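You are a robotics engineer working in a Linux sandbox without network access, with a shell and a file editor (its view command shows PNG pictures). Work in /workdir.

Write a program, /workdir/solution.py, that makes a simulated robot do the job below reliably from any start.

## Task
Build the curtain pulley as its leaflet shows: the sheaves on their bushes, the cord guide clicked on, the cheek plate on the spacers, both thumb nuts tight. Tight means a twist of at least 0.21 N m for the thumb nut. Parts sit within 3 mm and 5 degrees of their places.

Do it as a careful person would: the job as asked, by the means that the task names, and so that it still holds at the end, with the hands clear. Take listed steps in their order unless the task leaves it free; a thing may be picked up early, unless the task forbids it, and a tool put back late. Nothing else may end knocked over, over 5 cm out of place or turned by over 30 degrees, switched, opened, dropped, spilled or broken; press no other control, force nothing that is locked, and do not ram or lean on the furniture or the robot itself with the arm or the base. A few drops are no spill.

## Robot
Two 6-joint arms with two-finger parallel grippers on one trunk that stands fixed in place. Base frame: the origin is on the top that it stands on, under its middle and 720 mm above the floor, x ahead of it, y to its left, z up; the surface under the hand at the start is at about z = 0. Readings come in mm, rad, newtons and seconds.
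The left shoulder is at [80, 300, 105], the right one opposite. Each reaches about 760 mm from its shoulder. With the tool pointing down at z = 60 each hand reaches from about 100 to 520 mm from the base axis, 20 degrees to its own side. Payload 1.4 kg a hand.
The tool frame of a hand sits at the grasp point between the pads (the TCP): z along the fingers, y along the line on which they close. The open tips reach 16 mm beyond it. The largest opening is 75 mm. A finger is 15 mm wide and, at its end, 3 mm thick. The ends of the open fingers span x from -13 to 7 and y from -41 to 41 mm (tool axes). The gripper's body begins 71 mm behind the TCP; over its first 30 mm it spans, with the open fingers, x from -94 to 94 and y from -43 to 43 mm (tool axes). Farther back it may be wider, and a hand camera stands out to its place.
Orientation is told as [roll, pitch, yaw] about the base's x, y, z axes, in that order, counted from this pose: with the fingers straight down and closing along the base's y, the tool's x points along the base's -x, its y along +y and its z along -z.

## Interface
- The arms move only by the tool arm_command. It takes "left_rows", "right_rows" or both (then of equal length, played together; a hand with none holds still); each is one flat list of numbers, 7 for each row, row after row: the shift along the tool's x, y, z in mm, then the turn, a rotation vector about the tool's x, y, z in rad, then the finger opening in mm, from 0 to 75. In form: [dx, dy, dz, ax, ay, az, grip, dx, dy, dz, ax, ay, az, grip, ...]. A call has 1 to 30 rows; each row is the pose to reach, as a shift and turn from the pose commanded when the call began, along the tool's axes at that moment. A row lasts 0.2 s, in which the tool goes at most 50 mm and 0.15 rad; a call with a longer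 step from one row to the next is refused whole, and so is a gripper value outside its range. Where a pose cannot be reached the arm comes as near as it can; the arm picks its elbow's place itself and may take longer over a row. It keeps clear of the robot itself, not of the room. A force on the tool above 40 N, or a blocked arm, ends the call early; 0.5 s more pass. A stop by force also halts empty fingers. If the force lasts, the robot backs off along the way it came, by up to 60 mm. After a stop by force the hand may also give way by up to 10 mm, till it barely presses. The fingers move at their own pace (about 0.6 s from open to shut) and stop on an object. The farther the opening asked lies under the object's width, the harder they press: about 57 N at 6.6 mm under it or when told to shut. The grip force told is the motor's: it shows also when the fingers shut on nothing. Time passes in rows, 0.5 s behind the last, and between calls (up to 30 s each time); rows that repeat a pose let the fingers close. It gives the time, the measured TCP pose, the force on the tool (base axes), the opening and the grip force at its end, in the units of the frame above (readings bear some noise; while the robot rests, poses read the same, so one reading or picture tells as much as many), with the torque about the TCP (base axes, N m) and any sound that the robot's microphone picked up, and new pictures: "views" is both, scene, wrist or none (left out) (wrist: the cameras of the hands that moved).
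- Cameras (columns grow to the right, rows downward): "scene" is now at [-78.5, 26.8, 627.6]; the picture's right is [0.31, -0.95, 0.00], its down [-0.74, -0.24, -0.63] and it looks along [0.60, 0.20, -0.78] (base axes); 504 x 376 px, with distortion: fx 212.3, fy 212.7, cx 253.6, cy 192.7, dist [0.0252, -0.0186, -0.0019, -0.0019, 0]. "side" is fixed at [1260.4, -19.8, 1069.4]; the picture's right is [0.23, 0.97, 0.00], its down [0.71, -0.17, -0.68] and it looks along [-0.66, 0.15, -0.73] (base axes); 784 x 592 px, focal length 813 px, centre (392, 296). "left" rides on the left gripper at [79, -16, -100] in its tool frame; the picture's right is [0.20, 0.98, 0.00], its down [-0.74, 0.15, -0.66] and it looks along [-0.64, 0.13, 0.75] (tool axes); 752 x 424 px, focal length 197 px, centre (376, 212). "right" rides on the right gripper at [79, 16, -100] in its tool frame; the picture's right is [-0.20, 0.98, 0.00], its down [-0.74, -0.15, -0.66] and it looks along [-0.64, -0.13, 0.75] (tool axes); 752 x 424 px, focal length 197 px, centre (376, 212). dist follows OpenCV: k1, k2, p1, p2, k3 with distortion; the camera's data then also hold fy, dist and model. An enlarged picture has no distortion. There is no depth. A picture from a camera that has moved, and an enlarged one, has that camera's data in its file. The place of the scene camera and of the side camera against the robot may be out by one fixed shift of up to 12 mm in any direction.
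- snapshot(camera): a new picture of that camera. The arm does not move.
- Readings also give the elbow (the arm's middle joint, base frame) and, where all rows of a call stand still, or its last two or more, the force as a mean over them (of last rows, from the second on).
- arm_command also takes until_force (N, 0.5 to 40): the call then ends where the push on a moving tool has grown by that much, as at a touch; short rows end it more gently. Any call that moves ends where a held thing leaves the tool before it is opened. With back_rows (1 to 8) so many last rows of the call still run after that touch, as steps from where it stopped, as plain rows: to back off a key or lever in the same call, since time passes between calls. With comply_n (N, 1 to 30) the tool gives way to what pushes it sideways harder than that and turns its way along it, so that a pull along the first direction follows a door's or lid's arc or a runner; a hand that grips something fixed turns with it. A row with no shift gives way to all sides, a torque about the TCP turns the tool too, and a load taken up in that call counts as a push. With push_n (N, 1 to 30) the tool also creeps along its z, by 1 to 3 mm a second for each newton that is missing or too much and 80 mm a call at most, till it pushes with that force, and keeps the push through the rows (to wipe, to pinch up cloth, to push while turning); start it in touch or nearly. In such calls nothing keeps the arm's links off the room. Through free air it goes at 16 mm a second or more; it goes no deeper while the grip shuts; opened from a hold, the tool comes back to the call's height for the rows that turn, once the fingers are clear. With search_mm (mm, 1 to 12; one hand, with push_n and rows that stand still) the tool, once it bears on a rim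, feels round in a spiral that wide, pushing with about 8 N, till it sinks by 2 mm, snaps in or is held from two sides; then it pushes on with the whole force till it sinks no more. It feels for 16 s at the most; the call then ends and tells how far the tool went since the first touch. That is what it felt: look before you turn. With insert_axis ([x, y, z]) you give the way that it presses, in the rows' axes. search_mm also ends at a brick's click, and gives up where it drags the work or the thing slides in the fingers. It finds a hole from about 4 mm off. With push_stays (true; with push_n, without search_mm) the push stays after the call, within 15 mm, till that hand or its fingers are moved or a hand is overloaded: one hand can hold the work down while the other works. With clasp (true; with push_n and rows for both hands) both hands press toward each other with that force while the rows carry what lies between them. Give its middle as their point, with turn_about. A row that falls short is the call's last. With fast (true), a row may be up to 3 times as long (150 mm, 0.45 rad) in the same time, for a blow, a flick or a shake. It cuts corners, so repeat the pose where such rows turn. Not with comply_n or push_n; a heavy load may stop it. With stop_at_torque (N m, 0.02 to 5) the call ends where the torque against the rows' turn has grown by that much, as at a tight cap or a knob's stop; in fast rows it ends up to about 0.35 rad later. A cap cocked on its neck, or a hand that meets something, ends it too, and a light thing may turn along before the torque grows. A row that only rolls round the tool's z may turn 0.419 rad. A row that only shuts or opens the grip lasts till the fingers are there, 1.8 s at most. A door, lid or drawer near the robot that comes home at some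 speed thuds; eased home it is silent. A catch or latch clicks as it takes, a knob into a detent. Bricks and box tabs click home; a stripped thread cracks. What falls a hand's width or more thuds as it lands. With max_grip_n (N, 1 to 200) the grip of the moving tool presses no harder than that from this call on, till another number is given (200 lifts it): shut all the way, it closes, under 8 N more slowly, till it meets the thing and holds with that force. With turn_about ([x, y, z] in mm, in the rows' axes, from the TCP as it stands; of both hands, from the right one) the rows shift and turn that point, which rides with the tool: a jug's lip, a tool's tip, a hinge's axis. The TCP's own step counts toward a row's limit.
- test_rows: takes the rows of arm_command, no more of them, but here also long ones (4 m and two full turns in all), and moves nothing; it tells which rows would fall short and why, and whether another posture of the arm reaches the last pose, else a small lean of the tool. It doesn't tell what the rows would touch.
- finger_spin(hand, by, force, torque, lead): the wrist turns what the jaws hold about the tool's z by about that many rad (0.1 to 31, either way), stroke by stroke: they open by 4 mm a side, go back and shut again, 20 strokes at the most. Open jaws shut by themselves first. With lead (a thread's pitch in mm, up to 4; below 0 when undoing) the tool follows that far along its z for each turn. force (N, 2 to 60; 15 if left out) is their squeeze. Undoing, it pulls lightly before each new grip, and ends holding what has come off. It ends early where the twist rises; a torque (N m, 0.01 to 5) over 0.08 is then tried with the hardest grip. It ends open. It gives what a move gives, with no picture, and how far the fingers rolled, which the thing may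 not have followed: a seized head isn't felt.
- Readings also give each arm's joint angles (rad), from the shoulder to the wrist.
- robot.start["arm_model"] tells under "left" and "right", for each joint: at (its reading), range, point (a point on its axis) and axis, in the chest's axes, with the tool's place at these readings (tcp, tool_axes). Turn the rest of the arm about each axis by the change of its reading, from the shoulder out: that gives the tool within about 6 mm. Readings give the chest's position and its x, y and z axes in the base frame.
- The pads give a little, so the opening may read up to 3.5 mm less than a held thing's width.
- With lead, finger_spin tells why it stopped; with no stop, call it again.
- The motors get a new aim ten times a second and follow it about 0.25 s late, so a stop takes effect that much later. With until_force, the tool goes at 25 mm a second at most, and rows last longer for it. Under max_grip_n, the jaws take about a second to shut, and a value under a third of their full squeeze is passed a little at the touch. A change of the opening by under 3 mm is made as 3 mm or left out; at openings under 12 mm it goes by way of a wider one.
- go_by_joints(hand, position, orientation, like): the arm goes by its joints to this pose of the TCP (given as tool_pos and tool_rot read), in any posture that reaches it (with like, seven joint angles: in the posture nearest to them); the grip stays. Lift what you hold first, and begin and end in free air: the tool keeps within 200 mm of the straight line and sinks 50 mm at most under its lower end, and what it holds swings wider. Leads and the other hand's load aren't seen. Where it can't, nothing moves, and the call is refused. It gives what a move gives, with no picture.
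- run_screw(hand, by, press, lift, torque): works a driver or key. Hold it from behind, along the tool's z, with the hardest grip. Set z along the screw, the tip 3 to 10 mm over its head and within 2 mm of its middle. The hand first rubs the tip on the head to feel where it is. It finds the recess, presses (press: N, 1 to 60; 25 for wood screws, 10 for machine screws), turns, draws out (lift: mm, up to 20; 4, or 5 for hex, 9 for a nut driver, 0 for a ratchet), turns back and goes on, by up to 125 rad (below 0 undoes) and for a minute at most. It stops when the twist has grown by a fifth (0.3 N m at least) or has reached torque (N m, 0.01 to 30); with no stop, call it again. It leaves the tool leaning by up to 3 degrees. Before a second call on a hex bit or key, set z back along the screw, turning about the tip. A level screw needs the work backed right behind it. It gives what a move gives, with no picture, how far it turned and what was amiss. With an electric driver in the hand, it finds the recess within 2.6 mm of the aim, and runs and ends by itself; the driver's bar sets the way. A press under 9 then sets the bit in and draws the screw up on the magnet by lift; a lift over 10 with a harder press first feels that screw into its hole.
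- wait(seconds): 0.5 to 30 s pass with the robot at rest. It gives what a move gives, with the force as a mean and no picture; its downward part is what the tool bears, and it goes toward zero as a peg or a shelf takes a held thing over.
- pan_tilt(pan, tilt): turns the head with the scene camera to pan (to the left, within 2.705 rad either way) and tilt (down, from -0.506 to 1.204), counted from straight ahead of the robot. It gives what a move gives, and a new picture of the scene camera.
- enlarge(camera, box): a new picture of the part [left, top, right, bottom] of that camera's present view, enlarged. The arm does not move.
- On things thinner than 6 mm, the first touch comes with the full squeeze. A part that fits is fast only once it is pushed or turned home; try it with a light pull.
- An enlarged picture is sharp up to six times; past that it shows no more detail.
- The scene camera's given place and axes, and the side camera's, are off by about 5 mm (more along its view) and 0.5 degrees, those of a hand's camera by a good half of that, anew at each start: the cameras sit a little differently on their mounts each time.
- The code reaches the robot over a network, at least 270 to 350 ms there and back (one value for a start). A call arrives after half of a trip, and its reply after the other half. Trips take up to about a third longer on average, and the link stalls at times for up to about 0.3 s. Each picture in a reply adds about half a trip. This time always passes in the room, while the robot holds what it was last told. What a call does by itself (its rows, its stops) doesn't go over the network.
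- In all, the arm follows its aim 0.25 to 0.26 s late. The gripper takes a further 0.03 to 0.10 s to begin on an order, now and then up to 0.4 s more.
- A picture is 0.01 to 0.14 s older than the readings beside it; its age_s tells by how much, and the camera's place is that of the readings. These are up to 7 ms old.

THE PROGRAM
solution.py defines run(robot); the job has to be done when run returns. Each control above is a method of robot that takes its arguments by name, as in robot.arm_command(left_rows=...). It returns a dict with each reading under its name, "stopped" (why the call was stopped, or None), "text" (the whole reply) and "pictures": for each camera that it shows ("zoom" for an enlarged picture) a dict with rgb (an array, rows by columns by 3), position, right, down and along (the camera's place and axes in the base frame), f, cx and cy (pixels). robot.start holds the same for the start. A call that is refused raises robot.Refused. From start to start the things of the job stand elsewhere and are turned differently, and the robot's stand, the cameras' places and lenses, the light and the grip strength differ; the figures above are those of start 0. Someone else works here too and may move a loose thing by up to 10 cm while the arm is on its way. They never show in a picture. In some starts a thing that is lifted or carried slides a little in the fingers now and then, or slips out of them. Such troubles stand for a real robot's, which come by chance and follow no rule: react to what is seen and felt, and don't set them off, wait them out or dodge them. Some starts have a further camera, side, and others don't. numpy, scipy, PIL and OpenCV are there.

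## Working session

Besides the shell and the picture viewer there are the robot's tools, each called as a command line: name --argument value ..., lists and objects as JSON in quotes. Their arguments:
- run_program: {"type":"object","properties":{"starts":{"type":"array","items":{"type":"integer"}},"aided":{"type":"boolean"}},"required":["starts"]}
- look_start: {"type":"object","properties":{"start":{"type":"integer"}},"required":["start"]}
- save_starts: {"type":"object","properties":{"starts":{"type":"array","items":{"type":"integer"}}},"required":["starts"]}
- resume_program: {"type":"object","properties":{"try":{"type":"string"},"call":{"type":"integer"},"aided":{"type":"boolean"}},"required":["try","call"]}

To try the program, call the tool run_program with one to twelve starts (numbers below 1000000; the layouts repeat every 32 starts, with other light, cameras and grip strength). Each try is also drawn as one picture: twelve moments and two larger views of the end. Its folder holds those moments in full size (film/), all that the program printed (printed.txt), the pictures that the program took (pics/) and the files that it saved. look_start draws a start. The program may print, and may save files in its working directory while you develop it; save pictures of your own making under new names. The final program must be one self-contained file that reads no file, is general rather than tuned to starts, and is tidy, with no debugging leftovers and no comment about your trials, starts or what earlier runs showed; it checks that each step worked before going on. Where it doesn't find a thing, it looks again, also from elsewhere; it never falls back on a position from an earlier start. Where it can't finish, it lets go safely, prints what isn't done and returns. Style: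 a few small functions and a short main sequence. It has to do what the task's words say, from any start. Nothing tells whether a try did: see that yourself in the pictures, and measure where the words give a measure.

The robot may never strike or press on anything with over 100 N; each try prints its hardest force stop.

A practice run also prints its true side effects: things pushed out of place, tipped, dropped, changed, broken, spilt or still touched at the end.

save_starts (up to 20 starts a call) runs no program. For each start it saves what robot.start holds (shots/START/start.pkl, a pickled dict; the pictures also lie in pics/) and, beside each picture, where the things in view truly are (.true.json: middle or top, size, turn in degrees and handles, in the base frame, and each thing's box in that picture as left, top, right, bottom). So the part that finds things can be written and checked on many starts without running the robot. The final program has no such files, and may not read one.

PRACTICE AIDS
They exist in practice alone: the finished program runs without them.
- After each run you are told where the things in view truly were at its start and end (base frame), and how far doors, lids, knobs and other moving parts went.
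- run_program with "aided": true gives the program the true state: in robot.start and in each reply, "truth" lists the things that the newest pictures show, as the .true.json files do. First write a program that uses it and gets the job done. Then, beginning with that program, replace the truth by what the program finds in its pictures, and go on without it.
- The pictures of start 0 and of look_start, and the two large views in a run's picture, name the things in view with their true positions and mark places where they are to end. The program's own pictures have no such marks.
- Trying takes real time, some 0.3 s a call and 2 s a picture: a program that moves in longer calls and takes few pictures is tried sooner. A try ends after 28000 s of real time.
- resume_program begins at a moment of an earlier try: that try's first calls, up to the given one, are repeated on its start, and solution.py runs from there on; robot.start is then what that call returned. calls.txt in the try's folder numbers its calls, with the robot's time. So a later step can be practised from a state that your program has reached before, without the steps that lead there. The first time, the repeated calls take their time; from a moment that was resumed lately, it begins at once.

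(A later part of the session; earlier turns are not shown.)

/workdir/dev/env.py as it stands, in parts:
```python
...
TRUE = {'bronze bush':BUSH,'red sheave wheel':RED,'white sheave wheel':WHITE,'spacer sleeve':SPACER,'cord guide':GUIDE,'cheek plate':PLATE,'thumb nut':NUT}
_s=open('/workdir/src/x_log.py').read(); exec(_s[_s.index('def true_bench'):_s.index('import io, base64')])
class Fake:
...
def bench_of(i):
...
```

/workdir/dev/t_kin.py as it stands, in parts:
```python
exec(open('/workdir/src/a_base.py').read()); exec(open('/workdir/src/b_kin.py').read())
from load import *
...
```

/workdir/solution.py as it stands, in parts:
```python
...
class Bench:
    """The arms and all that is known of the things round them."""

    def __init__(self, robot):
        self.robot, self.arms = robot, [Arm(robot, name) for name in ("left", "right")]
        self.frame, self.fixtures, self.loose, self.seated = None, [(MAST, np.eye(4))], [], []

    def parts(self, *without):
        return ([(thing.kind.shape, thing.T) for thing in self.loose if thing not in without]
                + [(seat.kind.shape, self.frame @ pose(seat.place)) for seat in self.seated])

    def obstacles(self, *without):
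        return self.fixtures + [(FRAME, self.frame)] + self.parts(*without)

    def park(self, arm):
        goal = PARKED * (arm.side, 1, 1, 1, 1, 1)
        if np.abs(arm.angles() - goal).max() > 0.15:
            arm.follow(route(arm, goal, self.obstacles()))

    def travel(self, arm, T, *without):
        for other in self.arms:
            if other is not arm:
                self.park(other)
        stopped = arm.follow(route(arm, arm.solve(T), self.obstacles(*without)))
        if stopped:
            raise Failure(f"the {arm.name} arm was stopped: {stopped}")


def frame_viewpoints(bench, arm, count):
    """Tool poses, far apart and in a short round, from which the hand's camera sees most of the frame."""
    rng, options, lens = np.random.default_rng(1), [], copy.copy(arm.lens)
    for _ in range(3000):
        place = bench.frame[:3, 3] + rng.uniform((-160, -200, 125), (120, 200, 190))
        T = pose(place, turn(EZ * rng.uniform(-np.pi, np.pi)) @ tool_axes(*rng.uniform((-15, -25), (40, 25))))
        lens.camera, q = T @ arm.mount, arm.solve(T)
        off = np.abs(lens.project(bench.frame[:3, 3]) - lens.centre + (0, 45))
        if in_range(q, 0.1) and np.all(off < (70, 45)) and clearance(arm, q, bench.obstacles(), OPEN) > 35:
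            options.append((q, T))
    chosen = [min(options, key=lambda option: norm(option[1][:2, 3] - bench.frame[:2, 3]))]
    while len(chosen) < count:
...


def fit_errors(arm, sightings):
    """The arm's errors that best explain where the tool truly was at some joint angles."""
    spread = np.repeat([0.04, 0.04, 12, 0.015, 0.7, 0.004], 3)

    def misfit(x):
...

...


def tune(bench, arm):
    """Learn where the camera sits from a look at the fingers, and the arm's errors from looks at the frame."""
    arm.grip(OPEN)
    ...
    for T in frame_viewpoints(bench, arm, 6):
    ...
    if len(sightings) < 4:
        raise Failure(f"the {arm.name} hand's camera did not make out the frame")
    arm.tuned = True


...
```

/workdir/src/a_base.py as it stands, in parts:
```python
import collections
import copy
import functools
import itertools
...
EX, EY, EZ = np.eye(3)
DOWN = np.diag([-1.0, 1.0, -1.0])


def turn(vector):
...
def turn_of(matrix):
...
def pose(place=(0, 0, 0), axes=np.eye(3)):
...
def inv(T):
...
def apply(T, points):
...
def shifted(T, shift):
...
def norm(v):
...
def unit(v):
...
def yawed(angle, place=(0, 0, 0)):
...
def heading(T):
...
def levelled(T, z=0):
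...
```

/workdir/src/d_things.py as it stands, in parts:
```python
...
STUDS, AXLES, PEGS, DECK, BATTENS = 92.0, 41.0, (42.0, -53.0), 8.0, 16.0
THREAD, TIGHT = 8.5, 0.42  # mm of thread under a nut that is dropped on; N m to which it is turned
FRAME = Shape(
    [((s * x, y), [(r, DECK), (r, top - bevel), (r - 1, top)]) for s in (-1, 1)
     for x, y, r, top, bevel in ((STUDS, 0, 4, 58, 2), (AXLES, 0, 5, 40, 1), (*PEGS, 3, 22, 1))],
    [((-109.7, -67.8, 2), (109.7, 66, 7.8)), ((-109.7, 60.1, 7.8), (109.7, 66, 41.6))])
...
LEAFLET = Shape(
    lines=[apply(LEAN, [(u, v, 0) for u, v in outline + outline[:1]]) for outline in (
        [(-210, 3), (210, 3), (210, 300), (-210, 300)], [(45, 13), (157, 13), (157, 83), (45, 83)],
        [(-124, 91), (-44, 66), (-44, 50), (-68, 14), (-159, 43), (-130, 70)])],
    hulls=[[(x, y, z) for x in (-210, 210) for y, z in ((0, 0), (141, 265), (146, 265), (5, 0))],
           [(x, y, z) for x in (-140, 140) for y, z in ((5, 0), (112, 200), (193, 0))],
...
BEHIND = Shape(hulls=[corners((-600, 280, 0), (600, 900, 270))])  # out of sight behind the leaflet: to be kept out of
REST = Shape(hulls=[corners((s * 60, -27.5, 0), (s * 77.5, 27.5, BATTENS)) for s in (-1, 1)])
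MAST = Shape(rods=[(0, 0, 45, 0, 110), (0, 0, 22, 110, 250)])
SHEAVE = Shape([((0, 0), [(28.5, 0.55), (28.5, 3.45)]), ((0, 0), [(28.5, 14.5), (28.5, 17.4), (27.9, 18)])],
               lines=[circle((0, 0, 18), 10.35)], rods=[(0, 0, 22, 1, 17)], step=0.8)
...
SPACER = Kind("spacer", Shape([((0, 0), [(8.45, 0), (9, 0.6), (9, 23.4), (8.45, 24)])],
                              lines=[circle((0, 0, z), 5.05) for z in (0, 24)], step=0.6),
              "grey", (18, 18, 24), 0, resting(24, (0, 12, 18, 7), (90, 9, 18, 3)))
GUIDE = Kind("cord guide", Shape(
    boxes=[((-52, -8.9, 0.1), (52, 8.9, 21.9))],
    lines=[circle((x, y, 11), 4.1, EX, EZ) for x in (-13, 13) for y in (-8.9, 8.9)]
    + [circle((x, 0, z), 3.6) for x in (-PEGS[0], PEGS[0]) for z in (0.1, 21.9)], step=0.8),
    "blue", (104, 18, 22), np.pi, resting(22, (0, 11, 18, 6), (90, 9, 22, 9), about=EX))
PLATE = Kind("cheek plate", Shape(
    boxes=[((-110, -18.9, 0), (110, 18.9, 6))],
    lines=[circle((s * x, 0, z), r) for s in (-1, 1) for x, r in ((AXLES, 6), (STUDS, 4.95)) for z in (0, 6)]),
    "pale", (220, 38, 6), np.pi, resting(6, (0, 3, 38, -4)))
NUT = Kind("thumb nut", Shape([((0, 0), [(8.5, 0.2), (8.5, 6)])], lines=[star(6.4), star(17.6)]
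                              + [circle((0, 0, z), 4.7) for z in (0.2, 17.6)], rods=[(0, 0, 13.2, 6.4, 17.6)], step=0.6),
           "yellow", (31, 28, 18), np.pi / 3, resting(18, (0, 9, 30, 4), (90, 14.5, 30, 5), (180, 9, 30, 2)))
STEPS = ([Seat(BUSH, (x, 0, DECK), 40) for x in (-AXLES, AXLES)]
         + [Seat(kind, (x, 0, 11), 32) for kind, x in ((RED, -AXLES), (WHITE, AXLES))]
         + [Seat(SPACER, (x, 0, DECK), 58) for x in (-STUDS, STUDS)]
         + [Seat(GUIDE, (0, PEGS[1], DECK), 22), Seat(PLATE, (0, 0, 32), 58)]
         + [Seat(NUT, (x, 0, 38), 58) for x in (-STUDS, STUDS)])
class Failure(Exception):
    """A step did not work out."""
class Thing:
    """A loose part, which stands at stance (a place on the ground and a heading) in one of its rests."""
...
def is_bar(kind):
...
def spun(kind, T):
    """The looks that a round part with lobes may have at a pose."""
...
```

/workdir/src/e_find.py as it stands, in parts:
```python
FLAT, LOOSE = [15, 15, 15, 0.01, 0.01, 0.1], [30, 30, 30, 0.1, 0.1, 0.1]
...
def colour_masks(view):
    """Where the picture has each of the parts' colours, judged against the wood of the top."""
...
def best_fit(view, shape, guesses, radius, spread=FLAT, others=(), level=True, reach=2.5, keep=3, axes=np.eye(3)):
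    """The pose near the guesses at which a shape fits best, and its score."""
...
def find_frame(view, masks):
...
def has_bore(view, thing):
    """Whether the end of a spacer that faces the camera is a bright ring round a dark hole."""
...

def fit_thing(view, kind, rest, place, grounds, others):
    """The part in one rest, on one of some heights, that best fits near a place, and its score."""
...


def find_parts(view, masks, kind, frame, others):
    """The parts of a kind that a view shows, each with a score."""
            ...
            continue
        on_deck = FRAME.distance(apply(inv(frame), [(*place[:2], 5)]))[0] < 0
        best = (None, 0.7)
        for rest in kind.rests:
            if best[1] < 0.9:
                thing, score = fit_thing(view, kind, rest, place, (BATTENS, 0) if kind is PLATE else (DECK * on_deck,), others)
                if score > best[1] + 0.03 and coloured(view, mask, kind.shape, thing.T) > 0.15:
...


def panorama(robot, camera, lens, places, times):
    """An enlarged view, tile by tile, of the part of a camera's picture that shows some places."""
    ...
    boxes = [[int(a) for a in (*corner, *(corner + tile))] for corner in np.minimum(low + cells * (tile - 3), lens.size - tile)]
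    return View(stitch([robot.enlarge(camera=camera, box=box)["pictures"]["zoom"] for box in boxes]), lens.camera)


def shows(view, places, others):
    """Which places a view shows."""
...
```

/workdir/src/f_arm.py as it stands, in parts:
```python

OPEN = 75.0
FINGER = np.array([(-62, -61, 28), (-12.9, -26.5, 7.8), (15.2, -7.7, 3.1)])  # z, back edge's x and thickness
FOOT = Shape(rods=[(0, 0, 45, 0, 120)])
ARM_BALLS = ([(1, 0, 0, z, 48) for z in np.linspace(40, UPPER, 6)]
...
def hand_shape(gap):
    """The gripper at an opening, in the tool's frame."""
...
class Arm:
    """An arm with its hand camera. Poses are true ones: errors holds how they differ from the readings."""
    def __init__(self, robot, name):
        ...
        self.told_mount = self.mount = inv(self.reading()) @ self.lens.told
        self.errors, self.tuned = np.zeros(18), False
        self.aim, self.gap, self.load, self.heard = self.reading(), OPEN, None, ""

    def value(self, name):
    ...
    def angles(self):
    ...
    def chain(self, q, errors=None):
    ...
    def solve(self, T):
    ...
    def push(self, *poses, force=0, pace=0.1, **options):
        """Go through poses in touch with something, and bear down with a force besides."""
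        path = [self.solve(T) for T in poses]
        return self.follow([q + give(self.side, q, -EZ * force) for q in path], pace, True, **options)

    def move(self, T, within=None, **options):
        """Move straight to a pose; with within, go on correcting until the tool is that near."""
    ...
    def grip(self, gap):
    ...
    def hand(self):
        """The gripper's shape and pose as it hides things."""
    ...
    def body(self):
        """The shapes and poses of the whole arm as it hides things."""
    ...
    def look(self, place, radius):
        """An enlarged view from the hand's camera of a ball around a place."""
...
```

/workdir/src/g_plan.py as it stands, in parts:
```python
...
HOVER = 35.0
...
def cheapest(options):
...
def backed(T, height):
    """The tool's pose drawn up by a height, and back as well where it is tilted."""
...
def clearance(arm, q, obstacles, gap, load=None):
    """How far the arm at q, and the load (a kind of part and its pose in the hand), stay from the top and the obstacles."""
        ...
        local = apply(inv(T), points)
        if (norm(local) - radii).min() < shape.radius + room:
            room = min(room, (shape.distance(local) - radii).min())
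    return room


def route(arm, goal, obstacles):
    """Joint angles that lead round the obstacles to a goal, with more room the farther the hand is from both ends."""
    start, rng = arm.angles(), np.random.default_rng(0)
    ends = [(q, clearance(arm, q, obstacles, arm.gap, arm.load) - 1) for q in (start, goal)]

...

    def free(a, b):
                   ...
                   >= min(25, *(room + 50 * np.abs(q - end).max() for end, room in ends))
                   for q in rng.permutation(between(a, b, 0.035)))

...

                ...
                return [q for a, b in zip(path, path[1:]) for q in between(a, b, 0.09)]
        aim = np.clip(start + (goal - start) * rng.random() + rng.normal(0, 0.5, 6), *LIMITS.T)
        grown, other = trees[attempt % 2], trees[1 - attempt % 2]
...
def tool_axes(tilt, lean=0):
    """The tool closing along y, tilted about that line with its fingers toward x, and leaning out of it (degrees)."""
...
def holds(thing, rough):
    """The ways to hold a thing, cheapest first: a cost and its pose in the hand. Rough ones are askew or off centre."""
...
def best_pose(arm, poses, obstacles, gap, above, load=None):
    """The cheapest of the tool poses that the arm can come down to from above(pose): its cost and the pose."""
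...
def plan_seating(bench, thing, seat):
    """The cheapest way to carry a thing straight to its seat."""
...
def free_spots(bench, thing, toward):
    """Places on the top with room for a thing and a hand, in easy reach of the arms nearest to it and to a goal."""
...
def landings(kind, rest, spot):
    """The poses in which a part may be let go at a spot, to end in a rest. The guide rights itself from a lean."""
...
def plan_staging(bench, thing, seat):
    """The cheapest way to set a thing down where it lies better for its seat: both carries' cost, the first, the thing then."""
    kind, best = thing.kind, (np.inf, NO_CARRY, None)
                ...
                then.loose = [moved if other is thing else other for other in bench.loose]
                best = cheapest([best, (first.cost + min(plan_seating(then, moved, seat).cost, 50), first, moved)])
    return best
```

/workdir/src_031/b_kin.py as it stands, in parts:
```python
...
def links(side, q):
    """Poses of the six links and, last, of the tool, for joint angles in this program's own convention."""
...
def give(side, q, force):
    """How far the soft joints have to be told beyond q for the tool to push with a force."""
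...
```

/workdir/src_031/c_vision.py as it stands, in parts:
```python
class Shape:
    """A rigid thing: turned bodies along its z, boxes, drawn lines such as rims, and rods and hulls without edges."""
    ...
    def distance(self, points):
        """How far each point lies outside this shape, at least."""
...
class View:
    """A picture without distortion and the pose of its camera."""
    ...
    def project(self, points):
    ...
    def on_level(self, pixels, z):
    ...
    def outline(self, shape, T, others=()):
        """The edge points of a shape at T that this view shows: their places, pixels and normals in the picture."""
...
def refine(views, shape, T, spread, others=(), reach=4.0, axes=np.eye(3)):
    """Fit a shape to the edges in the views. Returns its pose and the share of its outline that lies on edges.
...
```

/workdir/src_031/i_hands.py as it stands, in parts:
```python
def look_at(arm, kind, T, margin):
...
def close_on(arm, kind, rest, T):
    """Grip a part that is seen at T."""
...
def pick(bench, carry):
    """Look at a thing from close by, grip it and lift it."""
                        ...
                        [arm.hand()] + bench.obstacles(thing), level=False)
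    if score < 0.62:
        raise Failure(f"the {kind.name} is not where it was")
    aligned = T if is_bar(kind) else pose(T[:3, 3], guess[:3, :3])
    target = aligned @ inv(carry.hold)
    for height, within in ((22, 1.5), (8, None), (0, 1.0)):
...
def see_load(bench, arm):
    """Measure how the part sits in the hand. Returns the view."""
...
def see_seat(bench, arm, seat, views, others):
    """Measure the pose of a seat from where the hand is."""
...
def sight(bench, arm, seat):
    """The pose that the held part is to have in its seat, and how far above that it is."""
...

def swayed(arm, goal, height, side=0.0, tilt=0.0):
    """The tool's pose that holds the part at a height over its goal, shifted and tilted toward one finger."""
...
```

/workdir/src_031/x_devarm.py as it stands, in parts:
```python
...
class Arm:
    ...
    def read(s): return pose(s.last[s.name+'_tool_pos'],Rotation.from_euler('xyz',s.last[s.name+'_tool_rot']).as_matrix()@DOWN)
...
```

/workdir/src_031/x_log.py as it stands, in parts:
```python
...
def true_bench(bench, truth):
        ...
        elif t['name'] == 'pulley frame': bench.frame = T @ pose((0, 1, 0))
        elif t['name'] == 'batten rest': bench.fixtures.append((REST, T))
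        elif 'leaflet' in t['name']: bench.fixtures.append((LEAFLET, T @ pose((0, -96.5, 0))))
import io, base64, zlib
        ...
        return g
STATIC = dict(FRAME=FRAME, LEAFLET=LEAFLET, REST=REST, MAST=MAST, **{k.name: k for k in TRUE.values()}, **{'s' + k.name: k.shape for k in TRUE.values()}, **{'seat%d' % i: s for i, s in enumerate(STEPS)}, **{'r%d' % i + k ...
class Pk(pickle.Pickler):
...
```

View /workdir/dev/s.png

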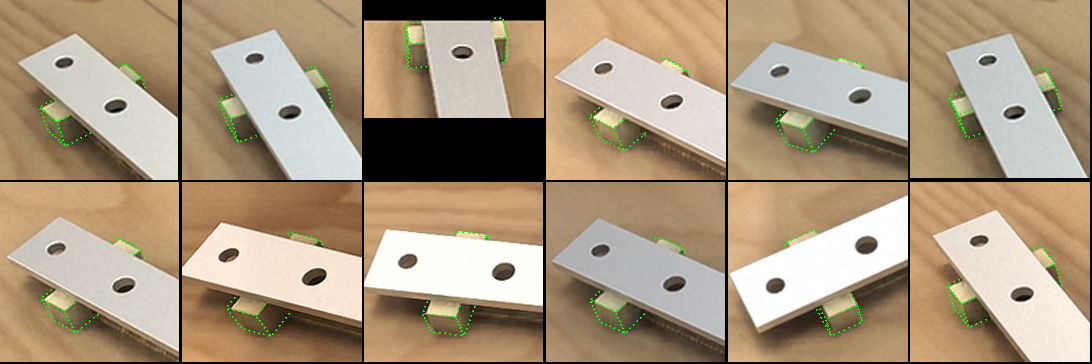

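```bash
cd /workdir && python3 - <<'E'
p='src/d_things.py'; s=open(p).read()
a=s.index('REST = Shape'); b=s.index('\n',a)
s=s[:a]+'REST = Shape(boxes=[((x, -27.5, 0), (x + 17.5, 27.5, BATTENS)) for x in (-77.5, 60)])'+s[b:]
open(p,'w').write(s)

p='src/e_find.py'; s=open(p).read()
a=s.index('def fit_thing'); b=s.index('def find_parts')
s=s[:a]+'''def fit_thing(view, kind, rest, place, others):
    """The part in one rest that best fits near a place on the ground, and its score."""
    period = kind.period if abs(rest.T[2, 2]) > 0.99 or is_bar(kind) else 2 * np.pi
    guesses = [yawed(a, place) @ rest.T for a in np.arange(0, period + 0.01, min(0.2, 10 / kind.size[0]))]
    spread, ground = [8, 8, 0.1, 0.003, 0.003, 0.2 if period else 0.001], place[2]
    T, score = best_fit(view, kind.shape, guesses, 0.5 * kind.size[0] + 10, spread, others)
    if kind is PLATE:
        battens = refine([view], REST, levelled(T), [3, 2, 0.1, 0.003, 0.003, 0.01], others + [(kind.shape, T)], 2)[1]
        flat, other = refine([view], kind.shape, pose(view.on_level(view.project(T[:3, 3]), 0), T[:3, :3]), spread, others, 2)
        if other > score + battens - 0.5:
            T, score, ground = flat, other, 0
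    shown = len(view.outline(kind.shape, T, others)[0]) / max(len(view.outline(kind.shape, T)[0]), 40)
    thing = Thing(kind, rest, levelled(T @ inv(rest.T), ground))
    if kind is SPACER:
        score += 0.1 if has_bore(view, thing) else -0.1
    return thing, score * min(shown / 0.6, 1) + 0.12 * (kind.shape is SHEAVE)


'''+s[b:]
s=s.replace('''        on_deck = FRAME.distance(apply(inv(frame), [(*place[:2], 5)]))[0] < 0
        best = (None, 0.7)
''','''        on_deck = FRAME.distance(apply(inv(frame), [(*place[:2], 5)]))[0] < 0
        best, place[2] = (None, 0.7), BATTENS if kind is PLATE else DECK * on_deck
''')
s=s.replace('fit_thing(view, kind, rest, place, (BATTENS, 0) if kind is PLATE else (DECK * on_deck,), others)','fit_thing(view, kind, rest, place, others)')
open(p,'w').write(s)

p='src/f_arm.py'; s=open(p).read()
s=s.replace('self.errors, self.tuned = np.zeros(18), False','self.errors, self.doubt = np.zeros(18), DOUBT')
s=s.replace('OPEN = 75.0\n','OPEN = 75.0\nDOUBT = 20.0  # mm of extra room that an arm keeps until its errors are known\n')
s=s.replace('''        """Go through poses in touch with something, and bear down with a force besides."""
        path = [self.solve(T) for T in poses]
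        return self.follow([q + give(self.side, q, -EZ * force) for q in path], pace, True, **options)''','''        """Go through poses in touch with something, and bear down with a force besides: one for all, or one for each."""
        path = zip(map(self.solve, poses), np.broadcast_to(force, len(poses)))
        return self.follow([q + give(self.side, q, -EZ * newtons) for q, newtons in path], pace, True, **options)''')
open(p,'w').write(s)

p='src/g_plan.py'; s=open(p).read()
s=s.replace('''        if (norm(local) - radii).min() < shape.radius + room:
            room = min(room, (shape.distance(local) - radii).min())''','''        if (norm(local) - radii).min() < shape.radius + room + arm.doubt:
            room = min(room, (shape.distance(local) - radii).min() - arm.doubt)''')
s=s.replace('''    start, rng = arm.angles(), np.random.default_rng(0)
''','''    start = arm.angles()
''').replace('rng.permutation','RANDOM.permutation').replace('rng.random() + rng.normal','RANDOM.random() + RANDOM.normal')
open(p,'w').write(s)
p='src/a_base.py'; s=open(p).read()
s=s.replace('DOWN = np.diag([-1.0, 1.0, -1.0])\n','DOWN = np.diag([-1.0, 1.0, -1.0])\nRANDOM = np.random.default_rng(0)\n')
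open(p,'w').write(s)
E
cat > src/h_work.py <<'E'


PARKED = np.array([1.9, 0.15, 0.8, 1.45, 0, 0])
TOP = np.array([(x, y, 10) for x in range(-20, 861, 20) for y in range(-640, 641, 20) if np.hypot(x - 60, abs(y) - 300) < 780])


class Bench:
    """The arms and all that is known of the things round them."""

    def __init__(self, robot):
        self.robot, self.arms = robot, [Arm(robot, name) for name in ("right", "left")]
        self.frame, self.fixtures, self.loose, self.seated, self.misses = None, {MAST: np.eye(4)}, [], [], []

    def parts(self, *without):
        return ([(thing.kind.shape, thing.T) for thing in self.loose if thing not in without]
                + [(seat.kind.shape, self.frame @ pose(seat.place)) for seat in self.seated])

    def obstacles(self, *without):
        return list(self.fixtures.items()) + [(FRAME, self.frame)] * (self.frame is not None) + self.parts(*without)

    def missing(self):
        """The kind of each part that is still needed and not known to lie anywhere."""
        kinds = [seat.kind for seat in STEPS if seat not in self.seated]
        for thing in self.loose:
            if thing.kind in kinds:
                kinds.remove(thing.kind)
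        return kinds

    def go(self, arm, q, *without):
        stopped = arm.follow(route(arm, q, self.obstacles(*without)))
        if stopped:
            raise Failure(f"the {arm.name} arm was stopped: {stopped}")

    def park(self, *arms):
        for arm in arms:
            goal = PARKED * (arm.side, 1, 1, 1, 1, 1)
            if np.abs(arm.angles() - goal).max() > 0.15:
                self.go(arm, goal)

    def travel(self, arm, T, *without):
        self.park(*[other for other in self.arms if other is not arm])
        self.go(arm, arm.solve(T), *without)


def scene_view(bench, pan, places, times):
    lens = View(bench.robot.pan_tilt(pan=pan, tilt=1.0)["pictures"]["scene"])
    return panorama(bench.robot, "scene", lens, places, times)


def rise(bench):
    """Find the leaflet, and lift both hands away from it and over its height."""
    for pan in (0, -0.4, 0.4):
        leaflet = find_leaflet(scene_view(bench, pan, TOP[:1], 1), [link for arm in bench.arms for link in arm.body()])
        if leaflet is not None:
            break
    else:
        raise Failure("the leaflet is not to be seen")
    bench.fixtures[LEAFLET] = leaflet
    for arm in bench.arms:
        path = [arm.angles()]
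        while len(path) < 15 and clearance(arm, path[-1], bench.obstacles(), OPEN) < 35:
            steps = [path[-1] + 0.03 * np.r_[unit(np.array(way)), 0, 0, 0] for way in itertools.product((-1, 0, 1), repeat=3)]
            path.append(max(steps, key=lambda q: clearance(arm, q, bench.obstacles(), OPEN)))
        arm.follow(path)
        bench.go(arm, np.r_[path[-1][0], PARKED[1:]])
    bench.fixtures[BEHIND] = leaflet


def take_in(bench, view, others):
    """Add the missing parts that a view shows to the loose ones, the clearest first."""
    masks, others = colour_masks(view), others + bench.obstacles()
    found = [fit for kind in {kind.name: kind for kind in bench.missing()}.values()
             for fit in find_parts(view, masks, kind, bench.frame, others)]
    for thing, _ in sorted(found, key=lambda fit: -fit[1]):
        apart = all(shape.distance(apply(inv(T), [thing.middle]))[0] > 4 for shape, T in bench.parts())
        if apart and thing.kind in bench.missing() and sum(norm(thing.middle - miss) < 8 for miss in bench.misses) < 2:
            bench.loose.append(thing)
            if thing.stance[2, 3] == BATTENS:
                bench.fixtures[REST] = levelled(thing.stance)


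def survey(bench):
    """Find the frame and the loose parts with the scene camera. Returns which places of the top it showed."""
    for pan in (0, 0.4, -0.4):
        view = scene_view(bench, pan, TOP, 5)
        frame = find_frame(view, colour_masks(view))
        if frame is not None:
            break
    else:
        raise Failure("the frame is not to be seen")
    view.camera = shifted(view.camera, -EZ * frame[2, 3])
    if bench.frame is not None and norm(frame[:2, 3] - bench.frame[:2, 3]) > 10:
        for arm in bench.arms:
            arm.errors, arm.doubt = np.zeros(18), DOUBT
    bench.frame, bodies = levelled(frame), [link for arm in bench.arms for link in arm.body()]
    known, bench.loose = bench.loose, []
    hiding = bodies + [(shape, T) for shape, T in bench.obstacles() if shape is not REST]
    take_in(bench, view, bodies)
    for thing in known:
        if thing.kind in bench.missing() and not shows(view, np.array([thing.middle]), hiding)[0]:
            bench.loose.append(thing)
    return shows(view, TOP, hiding)


def lookouts(bench, arm, count):
    """Poses of a hand, high over the top and in free air, each with its joint angles and its camera's view."""
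    found, obstacles = [], bench.obstacles()
    for _ in range(count):
        q = RANDOM.uniform((-1.3, -0.4, 0.9, 0.3, -0.5, -2), (1.3, 1.3, 2.2, 1.45, 0.5, 2))
        T, lens = arm.chain(q)[-1], copy.copy(arm.lens)
        lens.camera = T @ arm.mount
        if 120 < T[2, 3] < 300 and T[2, 2] < -0.6 and clearance(arm, q, obstacles, OPEN) > 35:
            found.append((q, T, lens))
    return found


def explore(bench, shown):
    """Look for missing parts with the hands' cameras, first where the scene camera could not see."""
    wanted = np.where(shown, 0.1, 1.0) * np.exp(-(norm(TOP - bench.frame[:3, 3]) / 480) ** 6)
    for shape, T in bench.obstacles():
        wanted *= shape.distance(apply(inv(T), TOP)) > 5
    options = []
    for arm in bench.arms:
        for _, T, lens in lookouts(bench, arm, 600):
            near = shows(lens, TOP, [(hand_shape(OPEN), T)] + bench.obstacles()) & (norm(TOP - lens.camera[:3, 3]) < 430)
            options.append((arm, T, near))
    for _ in range(10):
        if not bench.missing():
            break
        arm, T, near = max(options, key=lambda option: wanted @ option[2])
        arm.grip(OPEN)
        bench.travel(arm, T)
        arm.lens.camera = arm.tool() @ arm.mount
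        take_in(bench, panorama(bench.robot, arm.name, arm.lens, TOP[near], 2.5), [arm.hand()])
        wanted[near] *= 0.05


def frame_viewpoints(bench, arm, count):
    """Tool poses, far apart and in a short round, from which the hand's camera sees most of the frame."""
    options = [(q, T) for q, T, lens in lookouts(bench, arm, 12000)
               if np.all(np.abs(lens.project(bench.frame[:3, 3]) - lens.centre + (0, 45)) < (70, 45))
               and norm(lens.camera[:3, 3] - bench.frame[:3, 3]) < 380]
    if len(options) < count:
        raise Failure(f"the {arm.name} hand finds no place to look at the frame from")
    chosen = [min(options, key=lambda option: norm(option[1][:3, 3] - bench.frame[:3, 3]))]
    while len(chosen) < count:
        chosen.append(max(options, key=lambda option: min(norm((option[0] - q) * (2, 1, 1, 1, 1, 0.5)) for q, _ in chosen)))
    return [T for _, T in chosen[:1] + sorted(chosen[1:], key=lambda option: option[0][5])]


def fit_errors(arm, sightings):
    """The arm's errors that best explain where the tool truly was at some joint angles."""
    spread = np.repeat([0.04, 0.04, 12, 0.015, 0.7, 0.004], 3)

    def misfit(x):
        gaps = [inv(T) @ arm.chain(q, x * spread)[-1] for q, T in sightings]
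        return np.concatenate([np.r_[D[:3, 3] / 0.5, turn_of(D) / 0.002] for D in gaps] + [x])

    return least_squares(misfit, arm.errors / spread, loss="soft_l1", f_scale=2).x * spread


def tune(bench, arm):
    """Learn where the camera sits from a look at the fingers, and the arm's errors from looks at the frame."""
    arm.grip(OPEN)
    looks, mounts, sightings = [], [], []
    for T in frame_viewpoints(bench, arm, 6):
        bench.travel(arm, T)
        shape, tool = arm.hand()
        if len(mounts) < 2:
            view = arm.look(apply(tool, (0, 0, -5)), 58)
            seen, score = best_fit(view, shape, [tool], 12, [5, 5, 5, 0.003, 0.003, 0.003], level=False)
            mounts.append((score, inv(seen) @ view.camera))
            arm.mount = max(mounts, key=lambda mount: mount[0])[1]
        looks.append((arm.angles(), arm.look(bench.frame[:3, 3], 135)))
        sightings = []
        for q, view in looks:
            tool = arm.chain(q)[-1]
            view.camera = tool @ arm.mount
            others = [(shape, tool)] + bench.parts()
            F, score = refine([view], FRAME, bench.frame, LOOSE, others, 6)
            if score < 0.8:
                guesses = [bench.frame @ pose(axes=turn(v)) for v in RANDOM.normal(0, 0.04, (40, 3))]
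                F, score = best_fit(view, FRAME, guesses, 70, LOOSE, others, level=False, reach=8, keep=6)
            if score > 0.75:
                sightings.append((q, bench.frame @ inv(F) @ tool))
        arm.errors = fit_errors(arm, sightings)
    if sum(norm(arm.chain(q)[-1][:3, 3] - T[:3, 3]) < 3 for q, T in sightings) < 4:
        arm.errors = np.zeros(18)
        raise Failure(f"the {arm.name} hand's camera did not make out the frame")
    arm.doubt = 0
E
python3 - <<'E'
p='/workdir/src/x_log.py'; s=open(p).read()
s=s.replace("bench.fixtures.append((REST, T))","bench.fixtures[REST] = T").replace("elif 'leaflet' in t['name']: bench.fixtures.append((LEAFLET, T @ pose((0, -96.5, 0))))","elif 'curtain' in t['name']: bench.fixtures[LEAFLET] = T @ pose((0, -96.5, 0))")
s=s.replace("MAST=MAST,","MAST=MAST, BEHIND=BEHIND,")
open(p,'w').write(s)
E
cat > dev/t_rise.py <<'E'
from env import *
from load import truth,start
import time
class Kin(Arm):
    def follow(s,path,*a,**k):
        s.log=getattr(s,'log',[])+list(path); T=links(s.side,path[-1])[-1]
        s.reply=dict(s.reply,**{s.name+'_tool_pos':T[:3,3],s.name+'_tool_rot':Rotation.from_matrix(T[:3,:3]@DOWN).as_euler('xyz')})
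for i in map(int,sys.argv[1:]):
    b=bench_of(i); F,loose,L=b.frame,b.loose,b.fixtures[LEAFLET]; b.frame=None; b.loose=[]; b.fixtures.pop(REST,0)
    for a in b.arms: a.__class__=Kin
    find_leaflet=lambda *a:L; scene_view=lambda *a:None; t0=time.time(); out='%d'%i
    rise(b); b.park(*b.arms); a=b.arms[0]; a.doubt=0
    out+=' c '+' '.join('%.0f'%clearance(a,q,[(LEAFLET,L)],75) for q in a.log[:9:2])+' min later %.0f n%d'%(min(clearance(a,q,[(LEAFLET,L)],75) for q in a.log[8:]),len(a.log)); a.doubt=DOUBT
    if F is not None:
        b.frame,b.loose=F,loose; t1=time.time()
        for a in b.arms:
            try:
                V=frame_viewpoints(b,a,6); n=len(a.log)
                for T in V: b.travel(a,T)
                out+=' %s d%.0f-%.0f n%d'%(a.name[0],*np.percentile([norm((T@a.mount)[:3,3]-F[:3,3]) for T in V],(0,100)),len(a.log)-n)
            except Failure as e: out+=' FAIL '+str(e)
    print(out,'t%.0f'%(time.time()-t0),flush=True)
E
cd dev; (python3 t_rise.py $(seq 0 15) > /tmp/a.txt & python3 t_rise.py $(seq 16 31) > /tmp/b.txt; wait); cat /tmp/a.txt /tmp/b.txt
```

```text
Traceback (most recent call last):
  File "/workdir/dev/t_rise.py", line 12, in <module>
    rise(b); b.park(*b.arms); a=b.arms[0]; a.doubt=0
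    ~~~~^^^
  File "/workdir/src/h_work.py", line 53, in rise
    leaflet = find_leaflet(scene_view(bench, pan, TOP[:1], 1), [link for arm in bench.arms for link in arm.body()])
                           ~~~~~~~~~~^^^^^^^^^^^^^^^^^^^^^^^^
  File "/workdir/src/h_work.py", line 46, in scene_view
    lens = View(bench.robot.pan_tilt(pan=pan, tilt=1.0)["pictures"]["scene"])
                ^^^^^^^^^^^^^^^^^^^^
AttributeError: 'Fake' object has no attribute 'pan_tilt'
Traceback (most recent call last):
  File "/workdir/dev/t_rise.py", line 12, in <module>
    rise(b); b.park(*b.arms); a=b.arms[0]; a.doubt=0
    ~~~~^^^
  File "/workdir/src/h_work.py", line 53, in rise
    leaflet = find_leaflet(scene_view(bench, pan, TOP[:1], 1), [link for arm in bench.arms for link in arm.body()])
                           ~~~~~~~~~~^^^^^^^^^^^^^^^^^^^^^^^^
  File "/workdir/src/h_work.py", line 46, in scene_view
    lens = View(bench.robot.pan_tilt(pan=pan, tilt=1.0)["pictures"]["scene"])
                ^^^^^^^^^^^^^^^^^^^^
AttributeError: 'Fake' object has no attribute 'pan_tilt'
```

```bash
cd /workdir/dev && sed -i 's/find_leaflet=lambda \*a:L; scene_view=lambda \*a:None;/import env; env.find_leaflet=lambda *a:L; env.scene_view=lambda *a:None;/' t_rise.py; (python3 t_rise.py $(seq 0 15) > /tmp/a.txt & python3 t_rise.py $(seq 16 31) > /tmp/b.txt; wait); cat /tmp/a.txt /tmp/b.txt | sed 's/ 40 40 40 40 40 min later 40/ -/' | paste - -
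```

```text
0 c - n29 r d286-380 n100 l d244-369 n74 t5	1 c - n29 r d239-372 n98 l d279-377 n120 t6
2 c 14 31 40 40 40 min later 40 n41 r d278-369 n121 l d248-361 n103 t6	3 c -4 10 15 23 30 min later 30 n39 r d257-377 n88 l d264-377 n120 t5
4 c - n29 r d255-374 n101 l d241-379 n125 t5	5 c - n29 r d261-356 n121 l d248-373 n125 t6
6 c - n32 r d280-362 n93 l d254-361 n88 t5	7 c - n29 r d247-377 n100 l d258-344 n99 t5
8 c - n29 r d240-377 n97 l d257-371 n95 t5	9 c 6 26 40 40 40 min later 40 n32 r d282-379 n106 l d256-367 n131 t5
10 c - n29 r d254-369 n144 l d248-337 n141 t5	11 c - n29 r d265-363 n110 l d257-366 n101 t5
12 c - n26 r d293-361 n95 l d255-379 n101 t5	13 c 15 26 37 40 40 min later 40 n40 r d276-379 n126 l d247-367 n84 t5
14 c - n29 r d262-373 n124 l d279-377 n86 t5	15 c - n29 r d276-378 n125 l d268-369 n86 t5
16 c 3 23 33 40 40 min later 40 n37 r d240-366 n112 l d255-372 n86 t5	17 c - n29 r d279-378 n119 l d253-379 n90 t5
18 c - n29 r d270-368 n124 l d273-377 n92 t5	19 c - n29 r d252-375 n112 l d276-373 n127 t5
20 c - n29 r d254-378 n134 l d250-358 n138 t5	21 c 15 33 40 40 40 min later 40 n36 r d250-376 n114 l d250-338 n124 t5
22 c 39 40 40 40 40 min later 40 n36 r d275-375 n110 l d247-370 n86 t5	23 c - n29 r d240-345 n95 l d289-371 n84 t5
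24 c - n29 r d250-370 n129 l d251-359 n79 t5	25 c - n29 r d252-378 n112 l d265-375 n99 t5
26 c 22 37 40 40 40 min later 40 n41 t0	27 c - n29 r d255-368 n102 l d250-377 n90 t5
28 c - n29 r d283-373 n126 l d244-356 n82 t5	29 c -11 13 28 40 40 min later 40 n35 r d275-376 n112 l d256-362 n96 t5
30 c - n29 r d254-352 n127 l d246-370 n102 t5	31 c 6 29 39 40 40 min later 40 n39 r d257-370 n106 l d255-363 n90 t5
```

```bash
cd /workdir && python3 - <<'E'
p='src/i_hands.py'; s=open(p).read()
s=s.replace('''    if score < 0.62:
        raise Failure(f"the {kind.name} is not where it was")''','''    if score < 0.62:
        bench.loose.remove(thing)
        bench.misses.append(thing.middle)
        raise Failure(f"the {kind.name} is not where it was")''')
a=s.index('def swayed')
s=s[:a]+'''def swayed(arm, goal, height, side=0.0, tilt=0.0, lane=0.0):
    """The tool's pose that holds the part over its goal: shifted and tilted toward one finger, and shifted across that."""
    toward = unit(arm.tool()[:3, 1] * (1, 1, 0))
    across = np.cross(EZ, toward)
    return pose(apply(goal, EZ * height) + toward * side + across * lane, turn(across * tilt) @ goal[:3, :3]) @ inv(arm.load[1])


def line_up(bench, arm, seat, rim):
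    """Bring the held part just over its pins. Returns the pose that it is to have in its seat."""
    goal, height = sight(bench, arm, seat)
    for above in (10, 3, 3)[bool(height < rim + 12):]:
        arm.move(swayed(arm, goal, rim + above), 1.0)
        goal, height = sight(bench, arm, seat)
        if above == 3 and norm((inv(goal) @ arm.tool() @ arm.load[1])[:2, 3]) < 1:
            break
    return goal


def enter(bench, arm, seat):
    """Start the held part on its pins: straight, or else tilted and slid to and fro over them till its bore catches."""
    rim = seat.entry - seat.place[2]
    sweep = [(3, 1), (0, 1), (-3, 1), (-6, 1), (-4, 0), (-3, -1), (0, -1), (3, -1), (6, -1), (4, 0)]
    for lanes in ((0, 2, -2), (1, -1, 3, -3), (0, -2, 2)):
        goal = line_up(bench, arm, seat, rim)
        for lane in (None,) * (seat.kind.shape is not SHEAVE) + lanes:
            if lane is None:
                arm.push(*[swayed(arm, goal, rim + z) for z in (2, -2, -5)], force=(0, 0, 2), pace=0.05)
            else:
                path = [swayed(arm, goal, rim - 1, side, 0.13 * tilt, lane) for side, tilt in sweep]
                arm.push(swayed(arm, goal, rim + 2, 3, 0.13, lane), *path, swayed(arm, goal, rim - 3),
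                         force=[0] + [3] * (len(path) + 1), pace=0.4)
            goal, height = sight(bench, arm, seat)
            if height < rim - 2.5:
                return goal, height
        arm.push(swayed(arm, goal, rim + 6))
    raise Failure(f"the {seat.kind.name} did not go on")


def is_down(bench, seat, height, slack):
    """Whether a part at a height over its seat is as far down as pushing gets it. The guide has to have clicked."""
    clicked = any(sound in arm.heard for arm in bench.arms for sound in ("snap", "click"))
    return height < slack + THREAD * (seat.kind is NUT) and (clicked or seat.kind is not GUIDE)


def work_down(bench, arm, seat, goal, height):
    """Slide the held part down its pins; where it sticks, rock it under a growing push. Then let it go."""
    depth, hold, forces = THREAD * (seat.kind is NUT), arm.load[1], [0, 2, 5, 8, 11, 14, 17, 21, 25, 30]
    rocking = [(0, 0)] + [(0, 1), (-1, 1), (-1, 0), (0, -1), (1, -1), (1, 0)] * 2 + [(0, 0)]
    try:
        while forces:
            before, share = height, np.clip((height - depth) / 5, 0, 1)
            if forces[0]:
                arm.push(*[swayed(arm, goal, height - 3, 6 * share * side, 0.11 * share * tilt) for side, tilt in rocking],
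                         force=forces[0], pace=0.5)
            if not forces[0] or (share == 1 and seat.kind.shape is not SHEAVE):
                arm.push(arm.tool(), swayed(arm, goal, depth - 3), pace=0.12, until_force=6)
            goal, height = sight(bench, arm, seat)
            if is_down(bench, seat, height, 1.0) or norm(turn_of(inv(hold) @ arm.load[1])[:2]) > 0.1:
                break
            if height > before - 2 or not forces[0]:
                forces.pop(0)
    finally:
        let_go(arm)


def let_go(arm):
    """Stop pushing, open the fingers and draw back."""
    arm.push(arm.tool(), pace=0.2)
    arm.grip(arm.value("finger_gap") + 10)
    arm.load = None
    tool = arm.tool()
    arm.push(tool @ pose((0, 0, -18)), backed(tool, HOVER), pace=0.3)


def see_seated(bench, arm, seat):
    """The pose of a seat, and that of the part on its pins or None, as seen from the open hand."""
    kind, T = seat.kind, bench.frame @ pose(seat.place)
    view = look_at(arm, kind, T, 20)
    place = see_seat(bench, arm, seat, [], [(kind.shape, T)])
    heights = np.arange(0, seat.entry - seat.place[2] + 1, 3)
    others = [arm.hand(), (FRAME, place @ inv(pose(seat.place)))] + bench.parts()
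    spread = [1, 1, 3, 0.03, 0.03, 0.1 if kind is NUT else 0.005]
    fits = [best_fit(view, kind.shape, spun(kind, place @ pose(EZ * z)), 2.5, spread, others, False, 1.5, 1) for z in heights]
    T, score = max(fits, key=lambda fit: fit[1] - norm((inv(place) @ fit[0])[:2, 3]) / 25)
    return place, T if score > 0.6 and norm((inv(place) @ T)[:2, 3]) < 3 else None


def come_over(bench, seat, height):
    """Bring an open hand over a part that is at a height on its pins. Returns the carry by which it would hold it."""
    rest = seat.kind.rests[0]
    carry = plan_seating(bench, Thing(seat.kind, rest, bench.frame @ pose(seat.place + EZ * height)), seat)
    if carry.arm is None:
        raise Failure(f"there is no room to take the {seat.kind.name} on its pins")
    carry.arm.grip(rest.width + 14)
    bench.travel(carry.arm, backed(carry.start, HOVER + 10))
    return carry


def settle(bench, arm, seat):
    """See that a part is down on its pins; if it is not, take it again and work it down. False if it is not there."""
    place, T = see_seated(bench, arm, seat)
    for _ in range(4):
        if T is None:
            return False
        local = inv(place) @ T
        if is_down(bench, seat, local[2, 3], 1.8) and local[2, 2] > np.cos(0.07):
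            return True
        carry = come_over(bench, seat, local[2, 3])
        arm = carry.arm
        place, T = see_seated(bench, arm, seat)
        if T is not None:
            level = pose(T[:3, 3], (carry.start @ carry.hold)[:3, :3])
            T = T @ yawed(0 if is_bar(seat.kind) else heading(inv(T) @ level))
            for height, within in ((22, 1.5), (0, 1.0)):
                arm.move(backed(level @ inv(carry.hold), height), within, pace=0.4)
            close_on(arm, seat.kind, seat.kind.rests[0], T)
            work_down(bench, arm, seat, *sight(bench, arm, seat))
            place, T = see_seated(bench, arm, seat)
    raise Failure(f"the {seat.kind.name} does not go down")


def set_down(bench, arm, end, rest):
    """Set the held part down on the top, where the tool at end holds it, to lie in a rest."""
    kind, hold = arm.load
    bench.travel(arm, backed(end, HOVER))
    with contextlib.suppress(Failure):
        see_load(bench, arm)
    lowest = apply(end @ arm.load[1], kind.shape.points)[:, 2].min()
    for height in (8, 0):
        arm.move(backed(shifted(end, -EZ * lowest), height), 1.5, pace=0.3)
    let_go(arm)
    bench.loose.append(Thing(kind, rest, levelled(end @ hold @ inv(rest.T))))


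def put_aside(bench, arm):
    """Set the held part down wherever there is room."""
    (kind, hold), near = arm.load, np.array([300, 150 * arm.side, 0])
    for rest in kind.rests:
        for spot in free_spots(bench, Thing(kind, rest, pose(near)), near):
            _, end = best_pose(arm, landings(kind, rest, spot) @ inv(hold), bench.obstacles(), rest.width + 10,
                               lambda T: backed(T, HOVER), arm.load)
            if end is not None:
                return set_down(bench, arm, end, rest)
    raise Failure(f"there is no room to put the {kind.name} down")


def fetch(bench, seat):
    """Pick up a part for a seat, setting it down elsewhere first where it lies badly. Returns the carry."""
    for _ in range(4):
        things = [thing for thing in bench.loose if thing.kind is seat.kind]
        if not things:
            raise Failure(f"no {seat.kind.name} is to be found")
        direct = cheapest(plan_seating(bench, thing, seat) for thing in things)
        cost, first, rest = cheapest(plan_staging(bench, thing, seat) for thing in things) if direct.cost > 9 else (9, None, None)
        if cost + 2 < direct.cost:
            pick(bench, first)
            set_down(bench, first.arm, first.end, rest)
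        elif direct.arm:
            pick(bench, direct)
            return direct
    raise Failure(f"no hand can bring the {seat.kind.name} to its seat")


def put_on(bench, seat):
    """Fetch a part and put it on its pins. Returns the arm that did it."""
    carry = fetch(bench, seat)
    bench.travel(carry.arm, shifted(carry.end, EZ * (max(seat.entry + 14, 64) - seat.place[2])))
    work_down(bench, carry.arm, seat, *enter(bench, carry.arm, seat))
    return carry.arm


def plan_strokes(bench, seat):
    """The arm, the hold and the headings of the longest clockwise stroke that turns a nut on its stud."""
    place, obstacles, options = bench.frame @ pose(seat.place), bench.obstacles(), []
    angles = np.arange(2 * np.pi, -2 * np.pi, -0.13)
    for (cost, hold), arm in itertools.product(holds(Thing(NUT, NUT.rests[0], place), False)[:11], bench.arms):
        free = [best_pose(arm, [place @ yawed(a) @ inv(hold)], obstacles, 42, lambda T: backed(T, HOVER))[0] < 12 for a in angles]
        for ok, run in itertools.groupby(zip(free, angles), lambda pair: pair[0]):
            stroke = [a for _, a in run][1:-1]
            if ok and len(stroke) > 4:
                options.append((cost + 100 / min(len(stroke), 25), arm, hold, stroke[max(len(stroke) - 25, 0) // 2:][:25]))
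    if not options:
        raise Failure("no hand can turn the thumb nut")
    return cheapest(options)[1:]


def twist(arm, path, stride):
    """Turn the held nut along a path, by strides while it runs freely. Returns how far along it got, and the torque."""
    done, torque = 0, 0.0
    while done < len(path) - 1 and torque < TIGHT:
        ahead = path[done + 1:done + 1 + (stride if torque < 0.16 else 1)]
        arm.push(*ahead, force=3, pace=1)
        done, axis = done + len(ahead), arm.tool()[:3, 2]
        torque = arm.value("ft_torque") @ axis / axis[2]
    return done, torque


def tighten(bench, seat):
    """Screw a nut down, stroke by stroke, until it is tight."""
    arm, hold, angles = plan_strokes(bench, seat)
    advance = (angles[0] - angles[-1]) / (2 * np.pi) * PITCH
    arm.grip(42)
    bench.travel(arm, backed(bench.frame @ yawed(angles[0], seat.place + EZ * THREAD) @ inv(hold), HOVER))
    for _ in range(int(THREAD / advance) + 8):
        place, T = see_seated(bench, arm, seat)
        if T is None:
            raise Failure("the thumb nut is not seen on its stud")
        height = (inv(place) @ T)[2, 3]
        path = [place @ yawed(a, EZ * max(height - 1, 0)) @ inv(hold) for a in angles]
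        arm.move(path[0], 1.5, pace=0.5)
        arm.grip(0)
        done, torque = twist(arm, path, len(path) if height - advance > 1.7 else 2)
        arm.push(arm.tool(), pace=0.5)
        arm.grip(42)
        if torque >= TIGHT and height - advance < 2.5:
            return arm.move(backed(arm.tool(), HOVER), pace=0.5)
        arm.push(*[shifted(T, EZ * 2) for T in path[done::-1]], pace=1)
    raise Failure("the thumb nut does not come tight")
'''
open(p,'w').write(s)
p='src/a_base.py'; s=open(p).read()
s=s.replace('import copy\n','import contextlib\nimport copy\n')
open(p,'w').write(s)
p='src/d_things.py'; s=open(p).read()
s=s.replace('THREAD, TIGHT = 8.5, 0.42  # mm of thread under a nut that is dropped on; N m to which it is turned','THREAD, PITCH, TIGHT = 8.5, 1.25, 0.4  # mm of thread under a nut that is dropped on, mm a turn, and N m to turn it to')
open(p,'w').write(s)
p='src/g_plan.py'; s=open(p).read()
s=s.replace("both carries' cost, the first, the thing then.","both carries' cost, the first, and its rest.").replace('50), first, moved)])','50), first, rest)])')
open(p,'w').write(s)
E
cat > src/w_main.py <<'E'


def withdraw(bench):
    """Lift the hands out from among the things, the empty ones open, and park the arms."""
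    for arm in bench.arms:
        if arm.load and arm.grip(0) < 10:
            arm.load = None
        if arm.tool()[2, 3] < 95:
            if not arm.load:
                arm.grip(max(arm.gap, arm.value("finger_gap") + 10))
            arm.move(backed(arm.tool(), HOVER), pace=0.4)
    bench.park(*bench.arms)


def take_stock(bench):
    """Find out afresh where everything is, and be ready with both hands empty."""
    if LEAFLET not in bench.fixtures:
        rise(bench)
    withdraw(bench)
    shown = survey(bench)
    for arm in bench.arms:
        if arm.load:
            put_aside(bench, arm)
    for arm in bench.arms:
        if arm.doubt:
            tune(bench, arm)
    return shown


def do_step(bench, seat):
    """Seat one part. After any trouble, take stock and go on from how things then are."""
    for arm in bench.arms:
        arm.heard = ""
    for attempt in range(7):
        try:
            there = False
            if attempt or bench.frame is None:
                shown = take_stock(bench)
                there = attempt and seat.kind in bench.missing() and settle(bench, come_over(bench, seat, 10).arm, seat)
                if not there:
                    explore(bench, shown)
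            if not (there or settle(bench, put_on(bench, seat), seat)):
                raise Failure(f"the {seat.kind.name} is not seen on its pins")
            if seat.kind is NUT:
                tighten(bench, seat)
            return bench.seated.append(seat)
        except Failure as trouble:
            print(f"Trouble: {trouble}.")
    raise Failure(f"the {seat.kind.name} could not be fitted")


def run(robot):
    bench = Bench(robot)
    try:
        for seat in STEPS:
            do_step(bench, seat)
        print("The pulley is built.")
    except (Failure, robot.Refused) as trouble:
        print(f"Stopped: {trouble}. Not done: {', '.join(seat.kind.name for seat in STEPS if seat not in bench.seated)}.")
    with contextlib.suppress(Failure, robot.Refused):
        for arm in bench.arms:
            if arm.load and arm.grip(0) > 10:
                put_aside(bench, arm)
        if bench.frame is not None:
            withdraw(bench)
E
cat > dev/t_reach.py <<'E'
from env import *
b=bench_of(1); a=b.arms[1]; a.doubt=0; res=[]
for tilt,lean,deep,up in itertools.product((48,53,56,59,62),(0,14,-14,21,-21,28,-28,35,-35),(7,11),(7,12,16)):
    axes=tool_axes(tilt,lean); lowest=(np.array([(5.2,0,15.4),(-7.7,0,14.2)])@axes[2]).min()-abs(axes[2,1])*9
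    place=np.array([0,0,12.])-axes@(-2,0,deep); place[2]=up-lowest; hold=inv(pose(place,axes)); best=0
    for r in range(680,740,3):
        c,T=best_pose(a,[yawed(y,(60+r,300,0))@inv(hold) for y in np.arange(-1.6,1.6,np.pi/12)],[],36,lambda T:backed(T,HOVER))
        if T is None: break
        best=r
    if best>690: res.append((best,tilt,lean,deep,up,round(place[2])))
print(sorted(res)[::-1][:60]); print([r for r in res if abs(r[2])<15])
E
cd dev && python3 t_reach.py
```

```text
[(728, 53, -35, 11, 16, 31), (725, 53, -35, 7, 16, 31), (719, 56, -21, 11, 16, 30), (719, 53, -28, 11, 16, 31), (719, 53, -28, 11, 12, 27), (716, 56, -21, 7, 16, 30), (716, 53, -28, 7, 16, 31), (716, 53, -28, 7, 12, 27), (716, 48, 35, 11, 16, 32), (716, 48, -35, 11, 16, 32), (716, 48, -35, 11, 12, 28), (716, 48, -35, 11, 7, 23), (713, 56, -14, 11, 16, 30), (713, 48, 35, 7, 16, 32), (713, 48, -35, 7, 16, 32), (713, 48, -35, 7, 12, 28), (713, 48, -35, 7, 7, 23), (710, 56, -14, 7, 16, 30), (710, 53, 21, 11, 16, 31), (710, 53, -21, 11, 16, 31), (710, 53, -21, 11, 12, 27), (707, 53, 21, 7, 16, 31), (707, 53, -21, 7, 16, 31), (707, 53, -21, 7, 12, 27), (707, 48, -28, 11, 12, 28), (707, 48, -28, 11, 7, 23), (704, 53, 14, 11, 16, 30), (704, 53, -14, 11, 16, 30), (704, 53, -14, 11, 12, 26), (704, 48, 28, 11, 16, 32), (704, 48, 28, 11, 12, 28), (704, 48, -28, 11, 16, 32), (704, 48, -28, 7, 7, 23), (701, 53, 14, 7, 16, 30), (701, 53, 0, 11, 12, 25), (701, 53, -14, 7, 16, 30), (701, 53, -14, 7, 12, 26), (701, 48, 28, 7, 16, 32), (701, 48, 28, 7, 12, 28), (701, 48, -28, 7, 16, 32), (701, 48, -28, 7, 12, 28), (698, 53, 0, 11, 16, 29), (695, 53, 0, 7, 16, 29), (695, 53, 0, 7, 12, 25), (695, 48, 21, 11, 16, 32), (695, 48, 21, 11, 12, 28), (695, 48, 21, 11, 7, 23), (695, 48, -21, 11, 16, 32), (695, 48, -21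, 11, 12, 28), (695, 48, -21, 11, 7, 23), (692, 48, 21, 7, 16, 32), (692, 48, 21, 7, 12, 28), (692, 48, 21, 7, 7, 23), (692, 48, -21, 7, 16, 32), (692, 48, -21, 7, 12, 28), (692, 48, -21, 7, 7, 23)]
[(695, 53, 0, 7, 12, 25), (695, 53, 0, 7, 16, 29), (701, 53, 0, 11, 12, 25), (698, 53, 0, 11, 16, 29), (701, 53, 14, 7, 16, 30), (704, 53, 14, 11, 16, 30), (701, 53, -14, 7, 12, 26), (701, 53, -14, 7, 16, 30), (704, 53, -14, 11, 12, 26), (704, 53, -14, 11, 16, 30), (710, 56, -14, 7, 16, 30), (713, 56, -14, 11, 16, 30)]
```

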